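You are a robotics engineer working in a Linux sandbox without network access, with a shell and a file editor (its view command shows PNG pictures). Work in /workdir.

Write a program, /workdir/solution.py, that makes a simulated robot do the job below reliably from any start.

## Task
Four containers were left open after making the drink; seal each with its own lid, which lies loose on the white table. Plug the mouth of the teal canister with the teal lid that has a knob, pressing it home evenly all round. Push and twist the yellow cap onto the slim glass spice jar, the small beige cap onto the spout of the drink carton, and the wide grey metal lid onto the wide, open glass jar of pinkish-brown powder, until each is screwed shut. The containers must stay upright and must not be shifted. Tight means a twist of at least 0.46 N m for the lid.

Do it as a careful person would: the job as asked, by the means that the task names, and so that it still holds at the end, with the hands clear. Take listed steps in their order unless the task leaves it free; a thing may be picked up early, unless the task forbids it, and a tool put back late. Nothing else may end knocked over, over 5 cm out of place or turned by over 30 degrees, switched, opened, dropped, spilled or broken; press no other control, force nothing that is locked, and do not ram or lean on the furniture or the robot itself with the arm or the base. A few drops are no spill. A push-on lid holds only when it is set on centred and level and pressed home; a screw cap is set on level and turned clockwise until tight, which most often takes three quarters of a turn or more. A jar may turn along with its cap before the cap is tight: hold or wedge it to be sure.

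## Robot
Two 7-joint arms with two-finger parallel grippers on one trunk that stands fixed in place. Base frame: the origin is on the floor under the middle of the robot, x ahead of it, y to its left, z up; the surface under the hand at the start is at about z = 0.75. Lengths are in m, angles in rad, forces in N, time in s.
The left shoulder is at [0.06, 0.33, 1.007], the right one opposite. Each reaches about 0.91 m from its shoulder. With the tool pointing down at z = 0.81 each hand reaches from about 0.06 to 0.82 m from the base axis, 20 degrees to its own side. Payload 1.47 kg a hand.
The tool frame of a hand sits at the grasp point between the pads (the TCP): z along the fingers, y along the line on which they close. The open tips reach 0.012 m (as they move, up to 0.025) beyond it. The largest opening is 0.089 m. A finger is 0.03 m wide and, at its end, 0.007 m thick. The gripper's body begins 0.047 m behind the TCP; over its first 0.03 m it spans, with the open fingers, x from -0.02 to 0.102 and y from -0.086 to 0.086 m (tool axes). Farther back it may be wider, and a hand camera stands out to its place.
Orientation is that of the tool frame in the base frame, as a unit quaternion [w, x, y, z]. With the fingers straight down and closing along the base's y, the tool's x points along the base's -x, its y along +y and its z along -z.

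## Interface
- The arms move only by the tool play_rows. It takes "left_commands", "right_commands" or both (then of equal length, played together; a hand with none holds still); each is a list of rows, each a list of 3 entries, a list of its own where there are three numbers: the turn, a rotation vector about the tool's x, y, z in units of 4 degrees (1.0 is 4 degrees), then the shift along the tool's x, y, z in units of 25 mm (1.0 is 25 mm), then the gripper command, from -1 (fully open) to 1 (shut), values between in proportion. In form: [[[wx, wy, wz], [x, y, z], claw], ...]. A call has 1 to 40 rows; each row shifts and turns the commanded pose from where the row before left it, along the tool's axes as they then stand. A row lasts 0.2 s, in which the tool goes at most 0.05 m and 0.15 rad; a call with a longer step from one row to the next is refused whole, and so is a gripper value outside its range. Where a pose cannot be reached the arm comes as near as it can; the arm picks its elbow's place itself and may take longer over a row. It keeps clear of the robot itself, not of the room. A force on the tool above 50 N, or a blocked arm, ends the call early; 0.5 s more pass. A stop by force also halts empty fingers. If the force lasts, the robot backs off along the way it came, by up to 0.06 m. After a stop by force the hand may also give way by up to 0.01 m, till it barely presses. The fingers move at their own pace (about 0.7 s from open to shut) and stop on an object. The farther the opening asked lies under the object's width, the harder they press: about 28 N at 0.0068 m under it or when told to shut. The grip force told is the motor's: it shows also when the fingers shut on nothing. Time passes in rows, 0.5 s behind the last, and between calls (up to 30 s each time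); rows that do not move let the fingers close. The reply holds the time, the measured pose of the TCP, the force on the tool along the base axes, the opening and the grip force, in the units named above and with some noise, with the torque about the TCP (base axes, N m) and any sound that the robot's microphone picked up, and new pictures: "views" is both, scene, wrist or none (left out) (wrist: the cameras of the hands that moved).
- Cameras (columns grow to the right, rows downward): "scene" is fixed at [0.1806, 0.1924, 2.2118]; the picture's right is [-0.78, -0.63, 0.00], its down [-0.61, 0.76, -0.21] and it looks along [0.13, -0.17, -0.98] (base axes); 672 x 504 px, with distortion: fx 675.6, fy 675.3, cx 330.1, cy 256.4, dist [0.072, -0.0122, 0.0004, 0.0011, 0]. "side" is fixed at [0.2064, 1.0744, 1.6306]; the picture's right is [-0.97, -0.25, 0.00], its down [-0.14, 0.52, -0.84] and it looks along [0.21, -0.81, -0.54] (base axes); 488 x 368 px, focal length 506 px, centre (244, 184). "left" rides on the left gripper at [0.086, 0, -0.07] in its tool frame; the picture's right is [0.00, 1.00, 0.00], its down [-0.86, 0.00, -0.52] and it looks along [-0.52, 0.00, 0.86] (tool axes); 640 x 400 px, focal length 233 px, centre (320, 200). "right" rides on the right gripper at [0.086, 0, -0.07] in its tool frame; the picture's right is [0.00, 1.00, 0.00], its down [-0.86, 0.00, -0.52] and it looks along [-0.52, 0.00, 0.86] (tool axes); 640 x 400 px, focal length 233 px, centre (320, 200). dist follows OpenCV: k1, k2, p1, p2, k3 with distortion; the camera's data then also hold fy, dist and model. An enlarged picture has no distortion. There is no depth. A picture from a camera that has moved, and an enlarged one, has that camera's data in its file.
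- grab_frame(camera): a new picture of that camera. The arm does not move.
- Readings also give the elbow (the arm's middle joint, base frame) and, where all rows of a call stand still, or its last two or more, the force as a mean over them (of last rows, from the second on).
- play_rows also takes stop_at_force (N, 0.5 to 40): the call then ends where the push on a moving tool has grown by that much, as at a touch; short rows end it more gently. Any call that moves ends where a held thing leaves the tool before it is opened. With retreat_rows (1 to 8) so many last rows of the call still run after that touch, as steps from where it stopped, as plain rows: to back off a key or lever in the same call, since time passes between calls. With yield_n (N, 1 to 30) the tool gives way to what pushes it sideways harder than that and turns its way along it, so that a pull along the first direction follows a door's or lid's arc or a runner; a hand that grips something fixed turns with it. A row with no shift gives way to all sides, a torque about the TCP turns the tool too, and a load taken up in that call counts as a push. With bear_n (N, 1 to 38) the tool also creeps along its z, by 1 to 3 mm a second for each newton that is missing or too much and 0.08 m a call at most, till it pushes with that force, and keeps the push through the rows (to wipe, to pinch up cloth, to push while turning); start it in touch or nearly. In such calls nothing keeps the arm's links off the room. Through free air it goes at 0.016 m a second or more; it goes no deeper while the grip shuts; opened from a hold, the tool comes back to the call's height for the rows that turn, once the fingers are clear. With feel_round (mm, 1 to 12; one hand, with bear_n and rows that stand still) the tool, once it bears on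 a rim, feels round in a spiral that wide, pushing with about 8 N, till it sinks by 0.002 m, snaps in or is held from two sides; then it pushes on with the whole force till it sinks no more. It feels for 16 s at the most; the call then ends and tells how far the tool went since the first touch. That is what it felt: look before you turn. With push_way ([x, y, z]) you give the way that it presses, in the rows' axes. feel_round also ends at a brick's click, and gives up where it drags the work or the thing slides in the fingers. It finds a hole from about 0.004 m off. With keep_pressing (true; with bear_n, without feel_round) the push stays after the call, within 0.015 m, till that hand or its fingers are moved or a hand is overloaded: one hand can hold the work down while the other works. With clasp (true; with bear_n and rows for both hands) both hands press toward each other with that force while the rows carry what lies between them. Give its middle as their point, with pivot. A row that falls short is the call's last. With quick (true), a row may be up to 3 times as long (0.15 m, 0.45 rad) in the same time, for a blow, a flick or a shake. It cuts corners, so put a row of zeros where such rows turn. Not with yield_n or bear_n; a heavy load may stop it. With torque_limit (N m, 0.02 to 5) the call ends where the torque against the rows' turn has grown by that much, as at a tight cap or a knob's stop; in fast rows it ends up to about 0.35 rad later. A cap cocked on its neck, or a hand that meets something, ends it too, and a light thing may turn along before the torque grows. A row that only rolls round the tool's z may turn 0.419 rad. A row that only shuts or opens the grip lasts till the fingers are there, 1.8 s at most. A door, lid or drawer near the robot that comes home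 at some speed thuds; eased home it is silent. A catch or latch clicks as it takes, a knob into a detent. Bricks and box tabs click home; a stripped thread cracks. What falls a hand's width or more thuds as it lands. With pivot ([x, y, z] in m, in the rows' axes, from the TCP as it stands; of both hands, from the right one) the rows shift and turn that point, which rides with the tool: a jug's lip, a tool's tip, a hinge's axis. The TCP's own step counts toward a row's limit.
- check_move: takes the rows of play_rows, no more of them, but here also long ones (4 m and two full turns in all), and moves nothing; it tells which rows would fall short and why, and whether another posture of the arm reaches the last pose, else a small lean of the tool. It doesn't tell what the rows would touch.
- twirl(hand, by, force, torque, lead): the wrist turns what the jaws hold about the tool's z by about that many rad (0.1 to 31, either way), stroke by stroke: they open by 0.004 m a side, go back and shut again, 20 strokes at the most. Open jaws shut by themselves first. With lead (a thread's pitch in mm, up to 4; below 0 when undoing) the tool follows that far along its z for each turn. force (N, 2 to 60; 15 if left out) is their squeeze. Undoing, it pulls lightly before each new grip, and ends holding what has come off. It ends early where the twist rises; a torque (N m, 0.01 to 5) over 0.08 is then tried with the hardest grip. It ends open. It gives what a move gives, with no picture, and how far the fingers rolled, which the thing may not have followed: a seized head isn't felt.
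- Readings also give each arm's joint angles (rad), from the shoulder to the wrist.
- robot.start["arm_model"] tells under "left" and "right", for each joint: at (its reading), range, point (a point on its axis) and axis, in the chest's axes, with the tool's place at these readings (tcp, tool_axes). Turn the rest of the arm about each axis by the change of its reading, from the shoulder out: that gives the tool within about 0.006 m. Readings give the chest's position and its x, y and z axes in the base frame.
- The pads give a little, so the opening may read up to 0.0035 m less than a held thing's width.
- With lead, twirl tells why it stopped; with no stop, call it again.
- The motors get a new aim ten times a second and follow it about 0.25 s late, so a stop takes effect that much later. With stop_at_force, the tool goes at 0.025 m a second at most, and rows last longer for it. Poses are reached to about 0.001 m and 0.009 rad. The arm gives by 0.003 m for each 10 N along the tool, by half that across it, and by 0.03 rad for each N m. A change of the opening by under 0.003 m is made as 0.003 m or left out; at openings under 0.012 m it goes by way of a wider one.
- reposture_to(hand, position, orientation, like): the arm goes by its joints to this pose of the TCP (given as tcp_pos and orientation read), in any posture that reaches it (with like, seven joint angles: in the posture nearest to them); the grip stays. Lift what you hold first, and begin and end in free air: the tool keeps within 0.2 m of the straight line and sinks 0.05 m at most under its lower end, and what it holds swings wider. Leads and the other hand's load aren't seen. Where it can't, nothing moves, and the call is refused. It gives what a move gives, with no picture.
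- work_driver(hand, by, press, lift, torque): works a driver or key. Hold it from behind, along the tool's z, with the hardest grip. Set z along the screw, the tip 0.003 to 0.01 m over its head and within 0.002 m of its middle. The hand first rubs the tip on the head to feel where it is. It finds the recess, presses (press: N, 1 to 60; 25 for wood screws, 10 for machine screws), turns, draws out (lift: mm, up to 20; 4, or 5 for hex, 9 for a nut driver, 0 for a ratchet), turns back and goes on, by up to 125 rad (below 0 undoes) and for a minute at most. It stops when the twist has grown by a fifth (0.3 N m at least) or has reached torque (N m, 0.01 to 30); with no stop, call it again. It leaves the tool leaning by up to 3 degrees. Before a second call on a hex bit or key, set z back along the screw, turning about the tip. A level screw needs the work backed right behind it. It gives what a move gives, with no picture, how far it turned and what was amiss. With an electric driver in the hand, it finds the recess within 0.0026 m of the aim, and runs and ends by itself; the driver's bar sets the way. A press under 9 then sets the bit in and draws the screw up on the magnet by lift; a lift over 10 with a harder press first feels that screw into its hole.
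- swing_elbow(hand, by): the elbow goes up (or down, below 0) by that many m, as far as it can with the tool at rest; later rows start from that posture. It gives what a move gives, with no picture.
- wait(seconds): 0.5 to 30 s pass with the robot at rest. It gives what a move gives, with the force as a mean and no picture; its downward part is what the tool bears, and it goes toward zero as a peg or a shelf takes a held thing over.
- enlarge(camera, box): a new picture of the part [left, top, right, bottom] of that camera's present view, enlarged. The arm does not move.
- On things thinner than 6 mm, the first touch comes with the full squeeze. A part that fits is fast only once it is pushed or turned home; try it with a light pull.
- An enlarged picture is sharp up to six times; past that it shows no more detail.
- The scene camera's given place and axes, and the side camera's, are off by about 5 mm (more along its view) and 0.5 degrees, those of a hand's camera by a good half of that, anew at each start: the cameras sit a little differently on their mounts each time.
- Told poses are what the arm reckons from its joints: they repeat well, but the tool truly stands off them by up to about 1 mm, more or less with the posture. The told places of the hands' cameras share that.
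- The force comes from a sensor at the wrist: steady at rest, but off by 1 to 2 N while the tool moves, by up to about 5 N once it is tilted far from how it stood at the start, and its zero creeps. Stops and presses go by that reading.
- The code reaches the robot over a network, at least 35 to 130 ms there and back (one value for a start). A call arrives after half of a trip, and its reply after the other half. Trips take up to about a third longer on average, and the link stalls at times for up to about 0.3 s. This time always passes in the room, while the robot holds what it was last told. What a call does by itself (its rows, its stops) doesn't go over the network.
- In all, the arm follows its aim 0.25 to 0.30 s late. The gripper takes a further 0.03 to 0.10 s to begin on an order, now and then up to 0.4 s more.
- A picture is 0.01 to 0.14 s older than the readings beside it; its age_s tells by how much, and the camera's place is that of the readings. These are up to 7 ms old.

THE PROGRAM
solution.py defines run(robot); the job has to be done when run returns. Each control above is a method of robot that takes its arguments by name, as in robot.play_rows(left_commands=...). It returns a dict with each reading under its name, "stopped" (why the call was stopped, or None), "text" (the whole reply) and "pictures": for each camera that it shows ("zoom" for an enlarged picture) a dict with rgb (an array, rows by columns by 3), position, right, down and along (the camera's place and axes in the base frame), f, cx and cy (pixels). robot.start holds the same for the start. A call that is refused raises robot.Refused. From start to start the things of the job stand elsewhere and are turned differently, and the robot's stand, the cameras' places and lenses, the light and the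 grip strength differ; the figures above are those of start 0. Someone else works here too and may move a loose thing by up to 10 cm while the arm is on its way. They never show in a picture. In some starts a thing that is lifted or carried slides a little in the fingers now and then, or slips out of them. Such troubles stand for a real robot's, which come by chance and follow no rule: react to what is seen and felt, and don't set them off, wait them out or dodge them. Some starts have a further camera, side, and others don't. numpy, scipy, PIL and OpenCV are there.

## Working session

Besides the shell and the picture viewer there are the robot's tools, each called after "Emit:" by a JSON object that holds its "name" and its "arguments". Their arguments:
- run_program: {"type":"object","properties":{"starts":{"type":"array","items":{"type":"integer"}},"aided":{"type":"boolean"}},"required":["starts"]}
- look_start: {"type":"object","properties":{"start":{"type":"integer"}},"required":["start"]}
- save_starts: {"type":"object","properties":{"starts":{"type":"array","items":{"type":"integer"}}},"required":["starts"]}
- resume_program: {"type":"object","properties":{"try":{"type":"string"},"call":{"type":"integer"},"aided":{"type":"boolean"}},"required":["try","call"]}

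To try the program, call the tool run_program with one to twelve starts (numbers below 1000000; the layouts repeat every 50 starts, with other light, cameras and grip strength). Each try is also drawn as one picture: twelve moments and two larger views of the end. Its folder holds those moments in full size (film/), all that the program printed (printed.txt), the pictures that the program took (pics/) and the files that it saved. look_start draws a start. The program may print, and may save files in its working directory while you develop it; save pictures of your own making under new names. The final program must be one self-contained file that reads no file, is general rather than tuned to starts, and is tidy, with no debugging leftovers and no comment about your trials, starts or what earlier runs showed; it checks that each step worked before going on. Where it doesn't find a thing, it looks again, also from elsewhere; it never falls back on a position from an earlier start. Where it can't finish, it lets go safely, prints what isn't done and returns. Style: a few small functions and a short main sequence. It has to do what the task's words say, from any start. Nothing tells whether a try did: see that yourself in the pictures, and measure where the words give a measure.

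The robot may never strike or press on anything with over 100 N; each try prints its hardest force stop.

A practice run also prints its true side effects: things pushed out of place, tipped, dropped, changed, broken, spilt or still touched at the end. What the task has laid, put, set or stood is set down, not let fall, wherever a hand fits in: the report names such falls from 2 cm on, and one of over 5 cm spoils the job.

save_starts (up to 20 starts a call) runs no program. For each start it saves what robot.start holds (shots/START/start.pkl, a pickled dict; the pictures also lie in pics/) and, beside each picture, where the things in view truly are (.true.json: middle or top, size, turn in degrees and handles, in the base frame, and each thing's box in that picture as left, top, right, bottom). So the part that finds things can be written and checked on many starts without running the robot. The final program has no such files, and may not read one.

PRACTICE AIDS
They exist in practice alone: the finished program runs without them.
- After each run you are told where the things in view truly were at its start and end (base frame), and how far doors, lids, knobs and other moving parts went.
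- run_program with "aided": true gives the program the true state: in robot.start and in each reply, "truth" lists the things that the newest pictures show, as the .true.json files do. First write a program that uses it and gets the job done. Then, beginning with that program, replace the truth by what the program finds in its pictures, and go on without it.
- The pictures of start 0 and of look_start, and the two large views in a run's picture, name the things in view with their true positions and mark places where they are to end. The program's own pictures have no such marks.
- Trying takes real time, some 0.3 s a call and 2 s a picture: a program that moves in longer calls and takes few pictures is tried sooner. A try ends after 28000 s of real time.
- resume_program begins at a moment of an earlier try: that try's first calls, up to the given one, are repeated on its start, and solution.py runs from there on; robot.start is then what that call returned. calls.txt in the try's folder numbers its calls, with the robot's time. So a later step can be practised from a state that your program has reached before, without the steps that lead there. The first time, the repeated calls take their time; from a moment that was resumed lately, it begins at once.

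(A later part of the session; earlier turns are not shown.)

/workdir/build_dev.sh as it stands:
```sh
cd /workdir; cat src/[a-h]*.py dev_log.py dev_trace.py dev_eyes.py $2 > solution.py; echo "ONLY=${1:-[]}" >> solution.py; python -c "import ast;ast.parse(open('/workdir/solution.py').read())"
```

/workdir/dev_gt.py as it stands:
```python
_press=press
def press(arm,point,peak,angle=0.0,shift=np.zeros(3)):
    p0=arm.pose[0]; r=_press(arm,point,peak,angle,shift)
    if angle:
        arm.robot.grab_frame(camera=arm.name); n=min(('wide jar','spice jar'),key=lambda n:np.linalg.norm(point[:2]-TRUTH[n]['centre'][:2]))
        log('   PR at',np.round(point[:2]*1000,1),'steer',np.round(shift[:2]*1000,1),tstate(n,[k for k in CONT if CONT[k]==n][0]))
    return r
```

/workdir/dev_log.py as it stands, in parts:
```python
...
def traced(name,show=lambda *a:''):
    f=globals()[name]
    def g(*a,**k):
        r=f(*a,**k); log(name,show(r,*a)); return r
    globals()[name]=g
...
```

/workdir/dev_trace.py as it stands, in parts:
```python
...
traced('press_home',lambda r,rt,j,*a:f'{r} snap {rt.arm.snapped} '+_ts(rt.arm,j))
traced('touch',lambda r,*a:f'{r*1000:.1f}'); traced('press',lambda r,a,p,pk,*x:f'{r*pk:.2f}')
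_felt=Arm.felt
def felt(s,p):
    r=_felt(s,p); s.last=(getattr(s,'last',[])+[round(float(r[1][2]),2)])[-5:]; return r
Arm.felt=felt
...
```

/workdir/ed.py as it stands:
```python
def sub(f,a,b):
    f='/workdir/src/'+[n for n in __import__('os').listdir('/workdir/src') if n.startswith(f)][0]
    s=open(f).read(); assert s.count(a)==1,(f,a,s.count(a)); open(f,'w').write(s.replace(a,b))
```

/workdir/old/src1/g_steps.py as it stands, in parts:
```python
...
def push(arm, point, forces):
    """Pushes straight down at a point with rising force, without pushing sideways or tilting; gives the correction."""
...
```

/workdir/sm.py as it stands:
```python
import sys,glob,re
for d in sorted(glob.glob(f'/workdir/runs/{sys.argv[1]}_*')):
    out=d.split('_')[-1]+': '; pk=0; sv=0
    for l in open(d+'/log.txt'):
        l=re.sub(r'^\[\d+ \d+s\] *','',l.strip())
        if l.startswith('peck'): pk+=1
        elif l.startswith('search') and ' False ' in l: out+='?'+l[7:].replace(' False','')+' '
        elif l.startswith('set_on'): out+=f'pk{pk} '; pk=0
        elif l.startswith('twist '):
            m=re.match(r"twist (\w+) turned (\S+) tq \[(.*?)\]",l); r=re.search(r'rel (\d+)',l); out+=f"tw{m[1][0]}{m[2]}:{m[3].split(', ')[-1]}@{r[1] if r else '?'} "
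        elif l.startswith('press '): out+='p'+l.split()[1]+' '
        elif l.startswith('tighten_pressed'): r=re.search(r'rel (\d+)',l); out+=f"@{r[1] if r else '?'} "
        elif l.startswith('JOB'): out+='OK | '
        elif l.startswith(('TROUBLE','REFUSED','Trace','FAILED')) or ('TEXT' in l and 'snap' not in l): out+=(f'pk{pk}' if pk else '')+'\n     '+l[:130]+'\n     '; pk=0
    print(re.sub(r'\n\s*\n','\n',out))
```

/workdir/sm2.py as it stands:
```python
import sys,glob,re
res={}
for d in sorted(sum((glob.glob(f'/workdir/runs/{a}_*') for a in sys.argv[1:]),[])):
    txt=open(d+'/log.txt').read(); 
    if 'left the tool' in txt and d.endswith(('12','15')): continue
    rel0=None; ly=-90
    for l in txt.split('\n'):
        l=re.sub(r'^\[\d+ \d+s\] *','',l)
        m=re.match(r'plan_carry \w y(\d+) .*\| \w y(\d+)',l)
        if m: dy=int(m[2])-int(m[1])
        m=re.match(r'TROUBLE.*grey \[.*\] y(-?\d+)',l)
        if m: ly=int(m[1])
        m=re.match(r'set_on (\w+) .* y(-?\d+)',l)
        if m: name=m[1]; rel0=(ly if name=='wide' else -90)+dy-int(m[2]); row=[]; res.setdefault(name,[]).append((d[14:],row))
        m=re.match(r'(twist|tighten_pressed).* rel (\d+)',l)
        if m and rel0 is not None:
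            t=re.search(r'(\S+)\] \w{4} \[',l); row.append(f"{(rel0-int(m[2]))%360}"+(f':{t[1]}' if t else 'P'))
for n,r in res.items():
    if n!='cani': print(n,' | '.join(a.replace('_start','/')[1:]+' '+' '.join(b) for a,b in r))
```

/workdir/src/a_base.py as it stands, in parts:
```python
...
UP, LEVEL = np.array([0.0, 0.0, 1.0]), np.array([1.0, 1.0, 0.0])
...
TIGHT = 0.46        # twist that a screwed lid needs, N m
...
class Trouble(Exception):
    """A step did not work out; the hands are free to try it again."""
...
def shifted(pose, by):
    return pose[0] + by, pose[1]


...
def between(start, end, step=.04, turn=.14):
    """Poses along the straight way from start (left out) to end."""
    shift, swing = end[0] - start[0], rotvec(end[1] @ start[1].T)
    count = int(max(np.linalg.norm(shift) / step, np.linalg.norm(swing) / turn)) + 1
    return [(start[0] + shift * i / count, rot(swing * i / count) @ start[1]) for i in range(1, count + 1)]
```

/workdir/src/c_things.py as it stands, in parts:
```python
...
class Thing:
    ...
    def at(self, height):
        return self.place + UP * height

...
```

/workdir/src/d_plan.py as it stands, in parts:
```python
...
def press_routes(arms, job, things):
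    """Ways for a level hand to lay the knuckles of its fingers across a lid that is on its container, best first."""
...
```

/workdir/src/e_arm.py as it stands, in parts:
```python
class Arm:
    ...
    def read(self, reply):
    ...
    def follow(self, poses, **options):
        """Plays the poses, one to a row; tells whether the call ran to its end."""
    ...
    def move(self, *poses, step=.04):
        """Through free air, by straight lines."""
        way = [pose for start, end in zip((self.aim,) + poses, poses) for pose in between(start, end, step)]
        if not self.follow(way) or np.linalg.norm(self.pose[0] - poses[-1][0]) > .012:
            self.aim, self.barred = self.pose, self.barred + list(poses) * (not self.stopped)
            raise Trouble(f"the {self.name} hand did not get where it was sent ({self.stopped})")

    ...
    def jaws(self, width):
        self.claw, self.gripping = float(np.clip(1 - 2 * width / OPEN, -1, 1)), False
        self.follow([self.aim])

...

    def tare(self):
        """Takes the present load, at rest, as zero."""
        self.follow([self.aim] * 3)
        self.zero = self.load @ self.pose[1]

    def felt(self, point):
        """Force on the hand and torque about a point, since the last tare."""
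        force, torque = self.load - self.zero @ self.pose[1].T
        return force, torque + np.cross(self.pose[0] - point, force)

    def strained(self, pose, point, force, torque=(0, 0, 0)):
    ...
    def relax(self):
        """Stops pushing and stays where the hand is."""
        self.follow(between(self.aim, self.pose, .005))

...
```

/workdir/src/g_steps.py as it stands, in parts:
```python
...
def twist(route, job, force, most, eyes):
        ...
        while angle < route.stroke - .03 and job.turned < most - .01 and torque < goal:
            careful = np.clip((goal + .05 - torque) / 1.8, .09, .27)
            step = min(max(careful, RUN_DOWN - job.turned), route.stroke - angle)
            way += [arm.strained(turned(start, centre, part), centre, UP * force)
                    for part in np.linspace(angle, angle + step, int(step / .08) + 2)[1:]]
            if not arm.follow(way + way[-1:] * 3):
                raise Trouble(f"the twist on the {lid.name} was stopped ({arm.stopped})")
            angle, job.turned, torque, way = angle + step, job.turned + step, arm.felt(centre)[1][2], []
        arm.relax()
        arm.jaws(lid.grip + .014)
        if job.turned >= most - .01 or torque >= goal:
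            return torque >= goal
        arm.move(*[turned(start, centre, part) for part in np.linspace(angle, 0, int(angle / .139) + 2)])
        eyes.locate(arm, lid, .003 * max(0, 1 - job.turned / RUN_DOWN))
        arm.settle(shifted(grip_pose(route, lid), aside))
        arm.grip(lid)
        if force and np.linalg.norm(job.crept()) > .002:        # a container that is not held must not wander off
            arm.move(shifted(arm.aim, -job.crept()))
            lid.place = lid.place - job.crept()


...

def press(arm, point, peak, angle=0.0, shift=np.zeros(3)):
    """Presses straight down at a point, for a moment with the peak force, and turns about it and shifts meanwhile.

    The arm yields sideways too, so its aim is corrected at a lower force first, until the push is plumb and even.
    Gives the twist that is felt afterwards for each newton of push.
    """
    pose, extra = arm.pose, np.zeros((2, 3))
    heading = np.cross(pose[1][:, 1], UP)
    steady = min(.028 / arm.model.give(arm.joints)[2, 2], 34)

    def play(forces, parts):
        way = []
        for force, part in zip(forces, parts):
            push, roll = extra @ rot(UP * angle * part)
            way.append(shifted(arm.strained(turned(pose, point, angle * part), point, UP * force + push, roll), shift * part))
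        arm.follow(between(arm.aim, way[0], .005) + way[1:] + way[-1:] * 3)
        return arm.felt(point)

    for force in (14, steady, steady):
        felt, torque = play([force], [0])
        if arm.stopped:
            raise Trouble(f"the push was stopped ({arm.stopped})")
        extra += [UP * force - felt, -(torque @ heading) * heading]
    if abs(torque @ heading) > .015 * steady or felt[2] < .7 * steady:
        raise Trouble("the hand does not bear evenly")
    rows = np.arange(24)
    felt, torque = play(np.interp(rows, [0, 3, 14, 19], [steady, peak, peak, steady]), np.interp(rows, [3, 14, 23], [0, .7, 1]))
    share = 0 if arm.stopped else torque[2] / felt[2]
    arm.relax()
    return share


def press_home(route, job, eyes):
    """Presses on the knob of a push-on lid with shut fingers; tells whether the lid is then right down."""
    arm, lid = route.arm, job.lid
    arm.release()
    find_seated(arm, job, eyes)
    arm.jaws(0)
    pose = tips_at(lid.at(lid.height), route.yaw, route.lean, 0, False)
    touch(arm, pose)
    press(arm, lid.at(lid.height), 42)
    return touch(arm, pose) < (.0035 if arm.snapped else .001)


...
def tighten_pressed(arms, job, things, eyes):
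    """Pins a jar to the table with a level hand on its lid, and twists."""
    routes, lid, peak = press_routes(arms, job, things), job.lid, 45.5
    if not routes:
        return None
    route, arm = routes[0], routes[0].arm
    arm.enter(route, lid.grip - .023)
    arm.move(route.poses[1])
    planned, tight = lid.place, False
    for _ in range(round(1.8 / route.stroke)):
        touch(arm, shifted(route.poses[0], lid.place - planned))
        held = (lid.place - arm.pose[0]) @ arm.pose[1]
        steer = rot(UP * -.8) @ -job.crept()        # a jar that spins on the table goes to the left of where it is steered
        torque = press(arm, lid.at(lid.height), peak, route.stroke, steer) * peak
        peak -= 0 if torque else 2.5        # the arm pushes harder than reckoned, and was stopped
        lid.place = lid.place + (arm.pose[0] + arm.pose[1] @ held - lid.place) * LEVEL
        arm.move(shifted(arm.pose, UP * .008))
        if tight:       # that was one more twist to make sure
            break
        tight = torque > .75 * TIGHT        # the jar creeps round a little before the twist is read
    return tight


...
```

```bash
cd /workdir; python - <<'E'
from ed import sub
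sub('e','''    def tare(self):
        """Takes the present load, at rest, as zero."""
        self.follow([self.aim] * 3)
        self.zero = self.load @ self.pose[1]

    def felt(self, point):
        """Force on the hand and torque about a point, since the last tare."""
        force, torque = self.load - self.zero @ self.pose[1].T
        return force, torque + np.cross(self.pose[0] - point, force)
''','''    def tare(self):
        """Takes the present load, at rest, as zero; it holds only until the hand turns."""
        self.follow([self.aim] * 3)
        self.zero = self.load

    def felt(self, point, load=None):
        """Force on the hand and torque about a point over the zero, now or from an earlier reading."""
        force, torque = (self.load if load is None else load) - self.zero
        return force, torque + np.cross(self.pose[0] - point, force)
''')
sub('g','''        arm.relax()
        arm.jaws(lid.grip + .014)
        if job.turned >= most - .01 or torque >= goal:
            return torque >= goal
''','''        load = arm.load
        arm.relax()
        arm.jaws(lid.grip + .014)
        arm.tare()
        torque = arm.felt(centre, load)[1][2]
        if job.turned >= most - .01 or torque > TIGHT + .03:
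            return torque > TIGHT + .03
''')
sub('g','''def press(arm, point, peak, angle=0.0, shift=np.zeros(3)):
    """Presses straight down at a point, for a moment with the peak force, and turns about it and shifts meanwhile.

    The arm yields sideways too, so its aim is corrected at a lower force first, until the push is plumb and even.
    Gives the twist that is felt afterwards for each newton of push.
    """
    pose, extra = arm.pose, np.zeros((2, 3))
    heading = np.cross(pose[1][:, 1], UP)
''','''def press(arm, point, limit, angle=0.0, shift=np.zeros(3)):
    """Presses straight down at a point, for a moment until the sensor reads the limit, and turns and shifts meanwhile.

    The arm yields sideways too, so its aim is corrected at a lower force first, until the push is plumb and even.
    Gives the twist at the peak, reckoned from what is felt after it; None if the arm was stopped.
    """
    pose, extra = arm.pose, np.zeros((2, 3))
    heading = np.cross(pose[1][:, 1], UP)
    peak = np.sqrt(limit ** 2 - np.sum(arm.zero[0, :2] ** 2)) - arm.zero[0, 2]
''')
sub('g','''        arm.follow(between(arm.aim, way[0], .005) + way[1:] + way[-1:] * 3)
        return arm.felt(point)

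    for force in (14, steady, steady):
        felt, torque = play([force], [0])
        if arm.stopped:
            raise Trouble(f"the push was stopped ({arm.stopped})")
''','''        return arm.follow(between(arm.aim, way[0], .005) + way[1:] + way[-1:] * 3)

    for force in (14, steady, steady):
        if not play([force], [0]):
            raise Trouble(f"the push was stopped ({arm.stopped})")
        felt, torque = arm.felt(point)
''')
sub('g','''    felt, torque = play(np.interp(rows, [0, 3, 14, 19], [steady, peak, peak, steady]), np.interp(rows, [3, 14, 23], [0, .7, 1]))
    share = 0 if arm.stopped else torque[2] / felt[2]
    arm.relax()
    return share
''','''    whole = play(np.interp(rows, [0, 3, 14, 19], [steady, peak, peak, steady]), np.interp(rows, [3, 14, 23], [0, .7, 1]))
    load = arm.load
    arm.relax()
    arm.move(shifted(arm.pose, UP * .008))
    arm.tare()
    felt, torque = arm.felt(point, load)
    return torque[2] * peak / felt[2] if whole else None
''')
sub('g','press(arm, lid.at(lid.height), 42)','press(arm, lid.at(lid.height), 43)')
sub('g','routes, lid, peak = press_routes(arms, job, things), job.lid, 45.5','routes, lid, limit = press_routes(arms, job, things), job.lid, 47')
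sub('g','''        torque = press(arm, lid.at(lid.height), peak, route.stroke, steer) * peak
        peak -= 0 if torque else 2.5        # the arm pushes harder than reckoned, and was stopped
''','''        torque = press(arm, lid.at(lid.height), limit, route.stroke, steer)
''')
sub('g','''        arm.move(shifted(arm.pose, UP * .008))
        if tight:       # that was one more twist to make sure
            break
        tight = torque > .75 * TIGHT        # the jar creeps round a little before the twist is read
''','''        if torque is None:      # the arm pushes harder than reckoned
            limit -= 2
        elif tight:     # that was one more twist to make sure
            break
        else:
            tight = torque > .75 * TIGHT        # the jar creeps round a little before the twist is read
''')
s=open('dev_trace.py').read()
s=s.replace("traced('press',lambda r,a,p,pk,*x:f'{r*pk:.2f}')","traced('press',lambda r,a,p,pk,*x:f'{-9 if r is None else r:.2f} zero {a.zero[0].round(1)}')")
s=s.replace("def felt(s,p):\n    r=_felt(s,p);","def felt(s,p,*a):\n    r=_felt(s,p,*a);")
open('dev_trace.py','w').write(s)
s=open('sm.py').read().replace("{m[3].split(', ')[-1]}","{'>'.join(m[3].split(', ')[-2:])}"); open('sm.py','w').write(s)
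E
sh build_dev.sh "[]" dev_gt.py
```

```text
(no output)
```

Emit:
{"name": "run_program", "arguments": {"starts": [129,132,62,78,123,115,50,133], "aided": true}}

```text
start 129: the program ran to its end; ended at 970 s after 635 calls; force stops 3, the hardest at 52 N; side effects: none; picture: runs/057_start129/film.png
truly, at the start (base frame, m): canister middle [0.333, 0.112, 0.817], turned 154.0 degrees; spice jar middle [0.773, 0.198, 0.8], turned 106.0 degrees; almond drink carton middle [0.366, -0.032, 0.851], turned -142.0 degrees; carob jar middle [0.933, 0.316, 0.801], turned 1.0 degrees; lid middle [0.537, 0.27, 0.759], turned -90.0 degrees; lid middle [0.617, 0.36, 0.757], turned -90.0 degrees
truly, at the end (base frame, m): canister middle [0.333, 0.112, 0.817], turned 154.0 degrees; spice jar middle [0.778, 0.201, 0.8], turned 22.0 degrees; almond drink carton middle [0.368, -0.033, 0.851], turned -148.0 degrees; carob jar middle [0.932, 0.316, 0.801], turned -58.0 degrees
truly, parts that move: syrup bottle flip lid turns from 0 (shut) to 150 (open) degrees: -0 at the start, -0 to -0 on the way, -0 at the end; kitchen scale tare button slides from 0 (shut) to 2 (open) mm: -0 at the start, -0 to -0 on the way, -0 at the end
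canister: sealed
spice jar: not done: the yellow cap is on, but did not prove to be tight
carton: sealed
wide jar: sealed

start 132: the program ran to its end; ended at 612 s after 388 calls; force stops 0; side effects: none; picture: runs/057_start132/film.png
truly, at the start (base frame, m): canister middle [0.405, -0.099, 0.817], turned -63.0 degrees; spice jar middle [0.537, 0.035, 0.8], turned 111.0 degrees; almond drink carton middle [0.514, -0.357, 0.851], turned -56.0 degrees; carob jar middle [0.789, 0.203, 0.801], turned -105.0 degrees; lid middle [0.473, -0.23, 0.755], turned -90.0 degrees
truly, at the end (base frame, m): canister middle [0.404, -0.099, 0.817], turned -63.0 degrees; spice jar middle [0.537, 0.035, 0.8], turned 96.0 degrees; almond drink carton middle [0.511, -0.358, 0.851], turned -65.0 degrees; carob jar middle [0.788, 0.204, 0.801], turned -152.0 degrees; lid middle [0.511, -0.358, 0.951], turned -38.0 degrees
truly, parts that move: syrup bottle flip lid turns from 0 (shut) to 150 (open) degrees: -0 at the start, -0 to -0 on the way, -0 at the end; kitchen scale tare button slides from 0 (shut) to 2 (open) mm: -0 at the start, -0 to -0 on the way, -0 at the end
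canister: sealed
spice jar: sealed
carton: sealed
wide jar: sealed

start 62: the program ran to its end; ended at 642 s after 449 calls; force stops 0; side effects: none; picture: runs/057_start62/film.png
truly, at the start (base frame, m): canister middle [0.435, -0.016, 0.817], turned -130.0 degrees; spice jar middle [0.643, -0.049, 0.8], turned 13.0 degrees; almond drink carton middle [0.739, -0.122, 0.851], turned -12.0 degrees; carob jar middle [0.904, 0.248, 0.801], turned 152.0 degrees; lid middle [0.48, -0.236, 0.755], turned -90.0 degrees
truly, at the end (base frame, m): canister middle [0.435, -0.016, 0.817], turned -130.0 degrees; spice jar middle [0.641, -0.048, 0.8], turned -5.0 degrees; almond drink carton middle [0.741, -0.123, 0.851], turned -14.0 degrees; carob jar middle [0.905, 0.246, 0.801], turned 119.0 degrees
truly, parts that move: syrup bottle flip lid turns from 0 (shut) to 150 (open) degrees: -0 at the start, -0 to -0 on the way, -0 at the end; kitchen scale tare button slides from 0 (shut) to 2 (open) mm: -0 at the start, -0 to -0 on the way, -0 at the end
canister: sealed
spice jar: sealed
carton: sealed
wide jar: sealed

start 78: the program ran to its end; ended at 589 s after 398 calls; force stops 0; side effects: none; picture: runs/057_start78/film.png
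truly, at the start (base frame, m): canister middle [0.407, -0.044, 0.817], turned -95.0 degrees; spice jar middle [0.537, 0.197, 0.8], turned -82.0 degrees; almond drink carton middle [0.609, -0.113, 0.851], turned 128.0 degrees; carob jar middle [0.882, 0.24, 0.801], turned -14.0 degrees; lid middle [0.455, -0.23, 0.755], turned -90.0 degrees
truly, at the end (base frame, m): canister middle [0.407, -0.044, 0.817], turned -95.0 degrees; spice jar middle [0.535, 0.196, 0.8], turned -97.0 degrees; almond drink carton middle [0.608, -0.113, 0.851], turned 124.0 degrees; carob jar middle [0.883, 0.241, 0.801], turned -38.0 degrees
truly, parts that move: syrup bottle flip lid turns from 0 (shut) to 150 (open) degrees: -0 at the start, -0 to -0 on the way, -0 at the end; kitchen scale tare button slides from 0 (shut) to 2 (open) mm: -0 at the start, -0 to -0 on the way, -0 at the end
canister: sealed
spice jar: sealed
carton: sealed
wide jar: sealed

start 123: the program ran to its end; ended at 568 s after 377 calls; force stops 0; side effects: none; picture: runs/057_start123/film.png
truly, at the start (base frame, m): canister middle [0.354, -0.011, 0.817], turned 90.0 degrees; spice jar middle [0.334, 0.19, 0.8], turned -148.0 degrees; almond drink carton middle [0.436, -0.149, 0.851], turned -59.0 degrees; carob jar middle [0.845, 0.277, 0.801], turned 165.0 degrees; lid middle [0.45, 0.243, 0.759], turned -90.0 degrees; lid middle [0.38, -0.257, 0.755], turned -90.0 degrees
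truly, at the end (base frame, m): canister middle [0.354, -0.011, 0.817], turned 90.0 degrees; spice jar middle [0.331, 0.19, 0.8], turned -162.0 degrees; almond drink carton middle [0.436, -0.148, 0.851], turned -58.0 degrees; carob jar middle [0.844, 0.28, 0.801], turned 116.0 degrees; lid middle [0.436, -0.148, 0.951], turned 115.0 degrees; lid middle [0.331, 0.19, 0.845], turned -57.0 degrees
truly, parts that move: syrup bottle flip lid turns from 0 (shut) to 150 (open) degrees: -0 at the start, -0 to -0 on the way, -0 at the end; kitchen scale tare button slides from 0 (shut) to 2 (open) mm: -0 at the start, -0 to -0 on the way, -0 at the end
canister: sealed
spice jar: sealed
carton: sealed
wide jar: sealed

start 115: the program ran to its end; ended at 784 s after 490 calls; force stops 1, the hardest at 50 N; side effects: none; picture: runs/057_start115/film.png
truly, at the start (base frame, m): canister middle [0.376, -0.03, 0.817], turned 179.0 degrees; spice jar middle [0.847, 0.168, 0.8], turned 129.0 degrees; almond drink carton middle [0.447, -0.372, 0.851], turned -77.0 degrees; carob jar middle [0.728, 0.155, 0.801], turned -92.0 degrees; lid middle [0.514, -0.28, 0.755], turned -90.0 degrees
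truly, at the end (base frame, m): canister middle [0.376, -0.03, 0.817], turned 179.0 degrees; spice jar middle [0.853, 0.169, 0.8], turned 42.0 degrees; almond drink carton middle [0.447, -0.373, 0.851], turned -80.0 degrees; carob jar middle [0.729, 0.157, 0.801], turned -122.0 degrees; lid middle [0.447, -0.373, 0.951], turned -3.0 degrees
truly, parts that move: syrup bottle flip lid turns from 0 (shut) to 150 (open) degrees: -0 at the start, -0 to -0 on the way, -0 at the end; kitchen scale tare button slides from 0 (shut) to 2 (open) mm: -0 at the start, -0 to -0 on the way, -0 at the end
canister: sealed
spice jar: not done: the yellow cap is on, but did not prove to be tight
carton: sealed
wide jar: sealed

start 50: the program ran to its end; ended at 628 s after 397 calls; force stops 0; side effects: none; picture: runs/057_start50/film.png
truly, at the start (base frame, m): canister middle [0.563, -0.198, 0.817], turned -97.0 degrees; spice jar middle [0.28, 0.123, 0.8], turned 157.0 degrees; almond drink carton middle [0.264, -0.053, 0.851], turned -117.0 degrees; carob jar middle [0.785, 0.1, 0.801], turned -1.0 degrees; lid middle [0.415, 0.22, 0.759], turned -90.0 degrees; lid middle [0.345, -0.28, 0.755], turned -90.0 degrees; lid middle [0.495, 0.31, 0.757], turned -90.0 degrees; lid middle [0.565, 0.04, 0.772], turned -90.0 degrees
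truly, at the end (base frame, m): canister middle [0.563, -0.198, 0.817], turned -97.0 degrees; spice jar middle [0.283, 0.123, 0.8], turned 143.0 degrees; almond drink carton middle [0.261, -0.049, 0.851], turned -125.0 degrees; carob jar middle [0.784, 0.101, 0.801], turned -32.0 degrees
truly, parts that move: syrup bottle flip lid turns from 0 (shut) to 150 (open) degrees: -0 at the start, -0 to -0 on the way, -0 at the end; kitchen scale tare button slides from 0 (shut) to 2 (open) mm: -0 at the start, -0 to -0 on the way, -0 at the end
canister: sealed
spice jar: sealed
carton: sealed
wide jar: sealed

start 133: the program ran to its end; ended at 650 s after 423 calls; force stops 0; side effects: none; picture: runs/057_start133/film.png
truly, at the start (base frame, m): canister middle [0.481, -0.125, 0.817], turned 40.0 degrees; spice jar middle [0.628, 0.07, 0.8], turned -51.0 degrees; almond drink carton middle [0.657, -0.266, 0.851], turned 75.0 degrees; carob jar middle [0.913, 0.296, 0.801], turned 164.0 degrees; lid middle [0.53, -0.284, 0.755], turned -90.0 degrees
truly, at the end (base frame, m): canister middle [0.481, -0.125, 0.817], turned 40.0 degrees; spice jar middle [0.626, 0.071, 0.8], turned -66.0 degrees; almond drink carton middle [0.658, -0.266, 0.851], turned 66.0 degrees; carob jar middle [0.913, 0.294, 0.801], turned 139.0 degrees
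truly, parts that move: kitchen scale tare button slides from 0 (shut) to 2 (open) mm: -0 at the start, -0 to -0 on the way, -0 at the end; syrup bottle flip lid turns from 0 (shut) to 150 (open) degrees: -0 at the start, -0 to -0 on the way, -0 at the end
canister: sealed
spice jar: sealed
carton: sealed
wide jar: sealed
```

```bash
cd /workdir; python sm.py 057 | grep -v -E "heard: pop|TEXT|TROUBLE" | sed 's/?[a-z ]* [0-9.]* \[[^]]*\] //g' | cut -c1-260 | grep -v '^ *$'; python sm2.py 057; grep -h "press .* zero" runs/057_*/log.txt | sed 's/.*zero//' | awk 'NR%4==0' | tr -d '\n'
```

```text
start115: pk1 p-0.01 OK | pk2 twF4.5:0.08>0.1@200 
     p-9.00 p0.07 p0.13 p0.16 p-0.03 p0.01 p0.13 p0.06 p0.10 p-0.07 p-0.07 p0.06 @192 
     pk2 twF4.5:0.29>0.27@90 twT4.9:0.54>0.55@77 OK | pk2 twF4.5:0.03>0.02@120 p0.37 p0.48 @105 OK | 
start123: pk5 p-0.00 OK | pk2 twF4.5:0.01>0.01@117 twT4.8:0.54>0.52@105 OK | pk2 twF4.5:0.21>0.2@190 twT4.9:0.63>0.64@173 OK | pk2 twF4.5:0.14>0.12@133 p0.32 p0.43 p0.29 @122 OK | 
start129: pk2 p0.01 OK | pk6 twF4.5:0.02>0.02@309 
     p-9.00 p0.24 p0.09 p0.14 p0.11 p0.18 @300 
     pk2 twF4.5:0.17>0.16@302 twT5.4:0.58>0.59@285 OK | pk6 twF4.7:0.1>0.07@25 
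     p-9.00 
     p-9.00 p0.25 p0.08 p0.32 p0.31 p0.44 p0.27 @13 
     OK | 
start132: pk1 
     p0.04 OK | pk2 twF4.5:0.06>0.06@357 twT4.8:0.55>0.54@343 OK | pk2 twF4.5:0.1>0.08@47 twT5.0:0.61>0.62@27 OK | pk6 twF4.5:0.07>0.05@177 p-0.03 p0.39 p0.31 @150 OK | 
start133: pk1 
     p0.02 OK | pk2 twF4.5:0.06>0.06@102 twT4.9:0.58>0.63@85 OK | pk4 twF4.5:0.1>0.11@30 twT5.0:0.67>0.61@11 OK | pk2 twF4.5:0.07>0.03@228 p0.25 p0.38 p0.30 @211 OK | 
start50: pk1 p0.02 OK | pk5 twF4.5:0.02>0.01@202 twT4.8:0.54>0.56@188 OK | pk5 twF4.5:0.0>0.01@281 twT5.1:0.52>0.54@259 OK | pk2 twF4.5:0.14>0.18@24 p0.49 p0.48 @15 OK | 
start62: pk1 p-0.02 OK | pk10 twF4.5:-0.04>0.04@287 twT4.9:0.59>0.58@273 OK | pk6 twF4.5:0.13>0.12@56 twT5.1:0.56>0.56@35 OK | pk2 twF4.5:-0.0>0.09@235 p0.47 p0.45 @222 OK | 
start78: pk1 
     p-0.01 OK | pk2 twF4.5:0.08>0.03@198 twT4.8:0.58>0.54@185 OK | pk7 twF4.5:0.2>0.2@191 twT4.9:0.55>0.53@174 OK | pk2 twF4.5:-0.03>0.1@314 p0.21 p0.40 p0.33 @301 OK | 
spic 57/115 244:0.1 252P | 57/123 243:0.01 255:0.52 | 57/129 186:0.02 195P | 57/132 248:0.06 262:0.54 | 57/133 247:0.06 264:0.63 | 57/50 242:0.01 256:0.56 | 57/62 244:0.04 258:0.58 | 57/78 240:0.03 253:0.54
cart 57/115 257:0.27 270:0.55 | 57/123 254:0.2 271:0.64 | 57/129 81:0.16 98:0.59 | 57/132 250:0.08 270:0.62 | 57/133 194:0.11 213:0.61 | 57/50 77:0.01 99:0.54 | 57/62 254:0.12 275:0.56 | 57/78 254:0.2 271:0.53
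wide 57/115 242:0.02 257P | 57/123 246:0.12 257P | 57/129 244:0.07 256P | 57/132 169:0.05 196P | 57/133 238:0.03 255P | 57/50 247:0.18 256P | 57/62 243:0.09 256P | 57/78 244:0.1 257P
 [ 1.1 -1.2 -0.7] [ 1.5 -0.9 -0.6] [ 1.3 -1.3 -1.7] [ 0.6  0.1 -0.4] [-0.1  0.2 -0.1] [ 2.6  0.  -2.9] [ 1.9 -0.4 -1.3] [ 1.7 -0.7 -1. ] [ 8.6 -6.8 -0.6] [-0.7  1.4 -0.8] [ 1.1 -3.   4.7] [2.2 1.2 0.8] [-3.5  6.   0.5]
```

```bash
cd /workdir; ls; wc -l src/*.py; cat build_dev.sh; cat src/a_base.py src/b_model.py src/c_things.py
```

```text
bad.txt
build_aided.sh
build_dev.sh
bx.sh
cal.pkl
d1.py
dbg.sh
dev_aided.py
dev_dbg.py
dev_eyes.py
dev_f10.py
dev_f11.py
dev_f6.py
dev_f7.py
dev_f8.py
dev_f9.py
dev_gt.py
dev_log.py
dev_run.py
dev_trace.py
dr.py
e1.py
e10.py
e11.py
e12.py
e13.py
e2.py
e3.py
e4.py
e5.py
e6.py
e7.py
e8.py
e9.py
ed.py
err.pkl
f1.py
f2.py
f3.py
f4.py
f5.py
k1.py
layouts.py
lg.sh
lgs.sh
lk.py
log.txt
maps.pkl
mont.py
old
p1.py
p2.py
p3.py
p4.py
p5.py
p6.py
p7.py
pics
pk.py
pk2.py
q1.py
q2.py
q3.py
q4.py
q5.py
q6.py
q7.py
q8.py
q9.py
runs
shots
sm.py
sm2.py
solution.py
src
st.py
start0
sv.py
sv2.py
sv3.py
sv4.py
sv5.py
t1.py
t2.py
t3.py
tab.py
tab2.py
v
v1.py
v10.py
v11.py
v12.py
v13.py
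v14.py
v15.py
v16.py
v17.py
v18.py
v19.py
v2.py
v20.py
v21.py
v22.py
v23.py
v3.py
v4.py
v5.py
v6.py
v7.py
v8.py
v9.py
vl.py
x0.py
x1.py
   68 src/a_base.py
   68 src/b_model.py
   55 src/c_things.py
  173 src/d_plan.py
  156 src/e_arm.py
   30 src/f0_looks.py
   73 src/f1_view.py
  130 src/f2_eyes.py
  266 src/g_steps.py
   31 src/h_run.py
 1050 total
cd /workdir; cat src/[a-h]*.py dev_log.py dev_trace.py dev_eyes.py $2 > solution.py; echo "ONLY=${1:-[]}" >> solution.py; python -c "import ast;ast.parse(open('/workdir/solution.py').read())"
"""Seals the canister, the spice jar, the carton and the wide jar, each with its own lid."""
from dataclasses import dataclass, field, replace
from itertools import cycle, product

import cv2
import numpy as np
from scipy.optimize import least_squares
from scipy.spatial.transform import Rotation

TABLE = 0.75
UP, LEVEL = np.array([0.0, 0.0, 1.0]), np.array([1.0, 1.0, 0.0])
POLE = np.array([-0.07, 0.0])       # the upright between the arms
OPEN = 0.089        # widest opening of the jaws
TRAVEL = 1.11       # height of the TCP on the way between places
TIGHT = 0.46        # twist that a screwed lid needs, N m
RUN_DOWN = 4.5      # turn that takes a screwed lid freely down to its seat


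class Trouble(Exception):
    """A step did not work out; the hands are free to try it again."""


def rot(vector):
    return Rotation.from_rotvec(vector).as_matrix()


def rotvec(matrix):
    return Rotation.from_matrix(matrix).as_rotvec()


def tool(yaw, lean):
    """Tool axes: fingers down, then leaning toward the heading yaw, camera on top."""
    return rot(UP * yaw) @ rot([0, -lean, 0]) @ np.diag([1.0, -1.0, -1.0])


def reach(width):
    """How far the finger tips stand beyond the TCP at an opening."""
    return np.interp(width, [0, .015, .027, .045, .061, .075, OPEN], [.0242, .0253, .025, .0235, .021, .017, .012])


def tips_at(point, yaw, lean, width, centred=True):
    """The pose with the lowest edge of the finger tips at a point; centred, the pads' middle is brought nearer it."""
    axes = tool(yaw, lean)
    short = centred * np.interp(lean, [0, .7, 1.3], [.015, 0, -.006]) * np.array([np.cos(yaw), np.sin(yaw), 0])
    return point - short + axes @ [.015, 0, -reach(width)], axes


def turned(pose, centre, angle):
    """A pose turned clockwise about the upright line through centre."""
    turn = rot(-UP * angle)
    return centre + turn @ (pose[0] - centre), turn @ pose[1]


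def shifted(pose, by):
    return pose[0] + by, pose[1]


def near(pose, other):
    return np.linalg.norm(pose[0] - other[0]) < .05 and np.linalg.norm(pose[1] - other[1]) < .4


def between(start, end, step=.04, turn=.14):
    """Poses along the straight way from start (left out) to end."""
    shift, swing = end[0] - start[0], rotvec(end[1] @ start[1].T)
    count = int(max(np.linalg.norm(shift) / step, np.linalg.norm(swing) / turn)) + 1
    return [(start[0] + shift * i / count, rot(swing * i / count) @ start[1]) for i in range(1, count + 1)]


class Model:
    """Kinematics, give and bulk of one arm; works on many postures at once."""
    STIFFNESS = np.array([1255, 1255, 700, 700, 700, 940, 940.0])
    # Balls that fill the hand (x, y, z, radius in tool axes) and how far each moves out with the opening.
    HAND = np.array([[0, .012, -.012, .014, .5], [0, .018, -.035, .016, .5], [0, .032, -.058, .027, .38],
                     [0, .03, -.072, .03, 0], [0, .025, -.112, .042, 0], [-.026, .018, -.098, .028, 0],
                     [0, 0, -.068, .027, 0], [.082, 0, -.066, .027, 0], [.055, 0, -.115, .022, 0],
                     [0, 0, -.155, .044, 0], [0, 0, -.2, .046, 0], [0, 0, -.247, .05, 0]])
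    HAND = np.vstack([HAND[:6] * [1, -1, 1, 1, -1], HAND])

    def __init__(self, start, name):
        model = start["arm_model"][name]
        chest, axes = np.array(start["chest position"]), np.array(start["chest axes"])
        self.at, (self.low, self.high) = np.array(model["at"]), np.array(model["range"]).T
        self.points, self.axes = np.array(model["point"]) @ axes + chest, np.array(model["axis"]) @ axes
        self.axes /= np.linalg.norm(self.axes, axis=1, keepdims=True)
        self.tcp, self.tool = model["tcp"] @ axes + chest, rot(rotvec((model["tool_axes"] @ axes).T))
        self.shoulder, self.side = self.points[0], np.sign(self.points[0, 1])

    def chain(self, joints):
        """TCP, tool axes, Jacobian, joint places and joint axes for rows of joint angles."""
        turn, shift = np.tile(np.eye(3), (len(joints), 1, 1)), np.zeros((len(joints), 3))
        points, axes = [], []
        for point, axis, angle in zip(self.points, self.axes, (joints - self.at).T):
            points.append(turn @ point + shift)
            axes.append(turn @ axis)
            turn = turn @ rot(angle[:, None] * axis)
            shift = points[-1] - turn @ point
        tcp, points, axes = turn @ self.tcp + shift, np.stack(points, 1), np.stack(axes, 1)
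        jacobian = np.concatenate([np.cross(axes, tcp[:, None] - points), axes], 2).transpose(0, 2, 1)
        return tcp, turn @ self.tool, jacobian, points, axes

    def solve(self, places, turns, joints, rounds):
        """Joint angles near the given ones that reach the poses, and which of them do."""
        weight = np.array([1, 1, 1, .3, .3, .3])
        for _ in range(rounds):
            tcp, axes, jacobian = self.chain(joints)[:3]
            miss = weight * np.hstack([places - tcp, rotvec(turns @ axes.transpose(0, 2, 1))])
            jacobian = weight[:, None] * jacobian
            back = jacobian.transpose(0, 2, 1)
            step = (back @ np.linalg.solve(jacobian @ back + 1e-4 * np.eye(6), miss[..., None]))[..., 0]
            joints = np.clip(joints + step / np.maximum(1, np.abs(step).max(1, keepdims=True) / .5), self.low, self.high)
        return joints, np.linalg.norm(miss, axis=1) < 5e-4

    def seeds(self, place):
        """Postures to start the search from: elbow up, the wrist rolled five ways."""
        heading = -self.side * np.arctan2(*(place - self.shoulder)[1::-1])
        return np.array([[heading, .3, 0, 1.6, roll, 1, spin] for roll, spin in
                         ((0, 0), (1.5, 1.5), (-1.5, -1.5), (2.6, 2.6), (-2.6, -2.6))])

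    def give(self, joints):
        """How far the tool yields to a force and a torque, as a 6 x 6 matrix."""
        _, (axes,), (jacobian,) = self.chain(joints[None])[:3]
        give = jacobian / self.STIFFNESS @ jacobian.T
        give[:3, :3] += axes @ np.diag([.00015, .00015, .0003]) @ axes.T
        give[3:, 3:] += .025 * np.eye(3)
        return give

    def bulk(self, joints, width):
        """Centres and radii of balls that fill the hand and the forearm."""
        tcp, axes, _, points, joint_axes = self.chain(joints)
        hand = tcp[:, None] + (self.HAND[:, :3] + np.outer(self.HAND[:, 4], [0, width, 0])) @ axes.transpose(0, 2, 1)
        elbow, wrist, across = points[:, 3], points[:, 4], .045 * joint_axes[:, 5]
        forearm = [elbow + (wrist - elbow) * part for part in (0, .25, .5)]
        forearm += [elbow + (wrist - elbow) * part + side * across for part in (.78, 1) for side in (-1, 1)]
        return np.concatenate([hand, np.stack(forearm, 1)], 1), np.r_[self.HAND[:, 3], .08, .075, .06, [.048] * 4]


@dataclass(eq=False)
class Thing:
    """A lid or a container: an upright body of known size, at the place where it was last seen."""
    name: str
    radius: float
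    height: float
    grip: float             # width between the pads when it is held
    grip_height: float      # height over its foot of the finger tips (lids) or the TCP (containers)
    length: float = 0       # of a box, half its long side; radius is then half its short one
    frail: bool = False     # it bears only a light grip
    place: np.ndarray = None
    yaw: float = 0
    seen: bool = False      # the last survey found it
    missed: list = field(default_factory=list)      # places where a close look did not

    def at(self, height):
        return self.place + UP * height

    def distance(self, points):
        """From points to the thing's outside."""
        x, y, z = np.moveaxis((points - self.place) @ rot(UP * self.yaw), -1, 0)
        if self.length:
            beside = np.hypot(np.maximum(np.abs(x) - self.length, 0), np.maximum(np.abs(y) - self.radius, 0))
        else:
            beside = np.maximum(np.hypot(x, y) - self.radius, 0)
        return np.hypot(beside, np.maximum(z - self.height, 0))


@dataclass
class Job:
    lid: Thing
    container: Thing
    seat: float             # height of the lid's foot over the table when it is home
    screwed: bool = True
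    origin: np.ndarray = None       # where the container stood before it was touched
    placed: bool = False    # the lid is on its container
    turned: float = 0       # how far it has been turned there, rad
    tries: int = 0
    done: bool = False
    fault: str = ""

    def crept(self):
        """How far the container has crept under its lid; no more than is made good in one go."""
        return np.clip(self.lid.place - self.origin, -.004, .004) * LEVEL


def make_jobs():
    return [
        Job(Thing("teal lid", .056, .044, .021, .029), Thing("canister", .053, .135, 0, 0), .121, False),
        Job(Thing("yellow cap", .0195, .018, .039, .002), Thing("spice jar", .0215, .1, .043, .045), .086),
        Job(Thing("beige cap", .0135, .011, .027, .002), Thing("carton", .0305, .203, .061, .12, .045, True), .1955),
        Job(Thing("grey lid", .0305, .015, .061, .002), Thing("wide jar", .036, .103, .072, .045), .0915),
    ]
```

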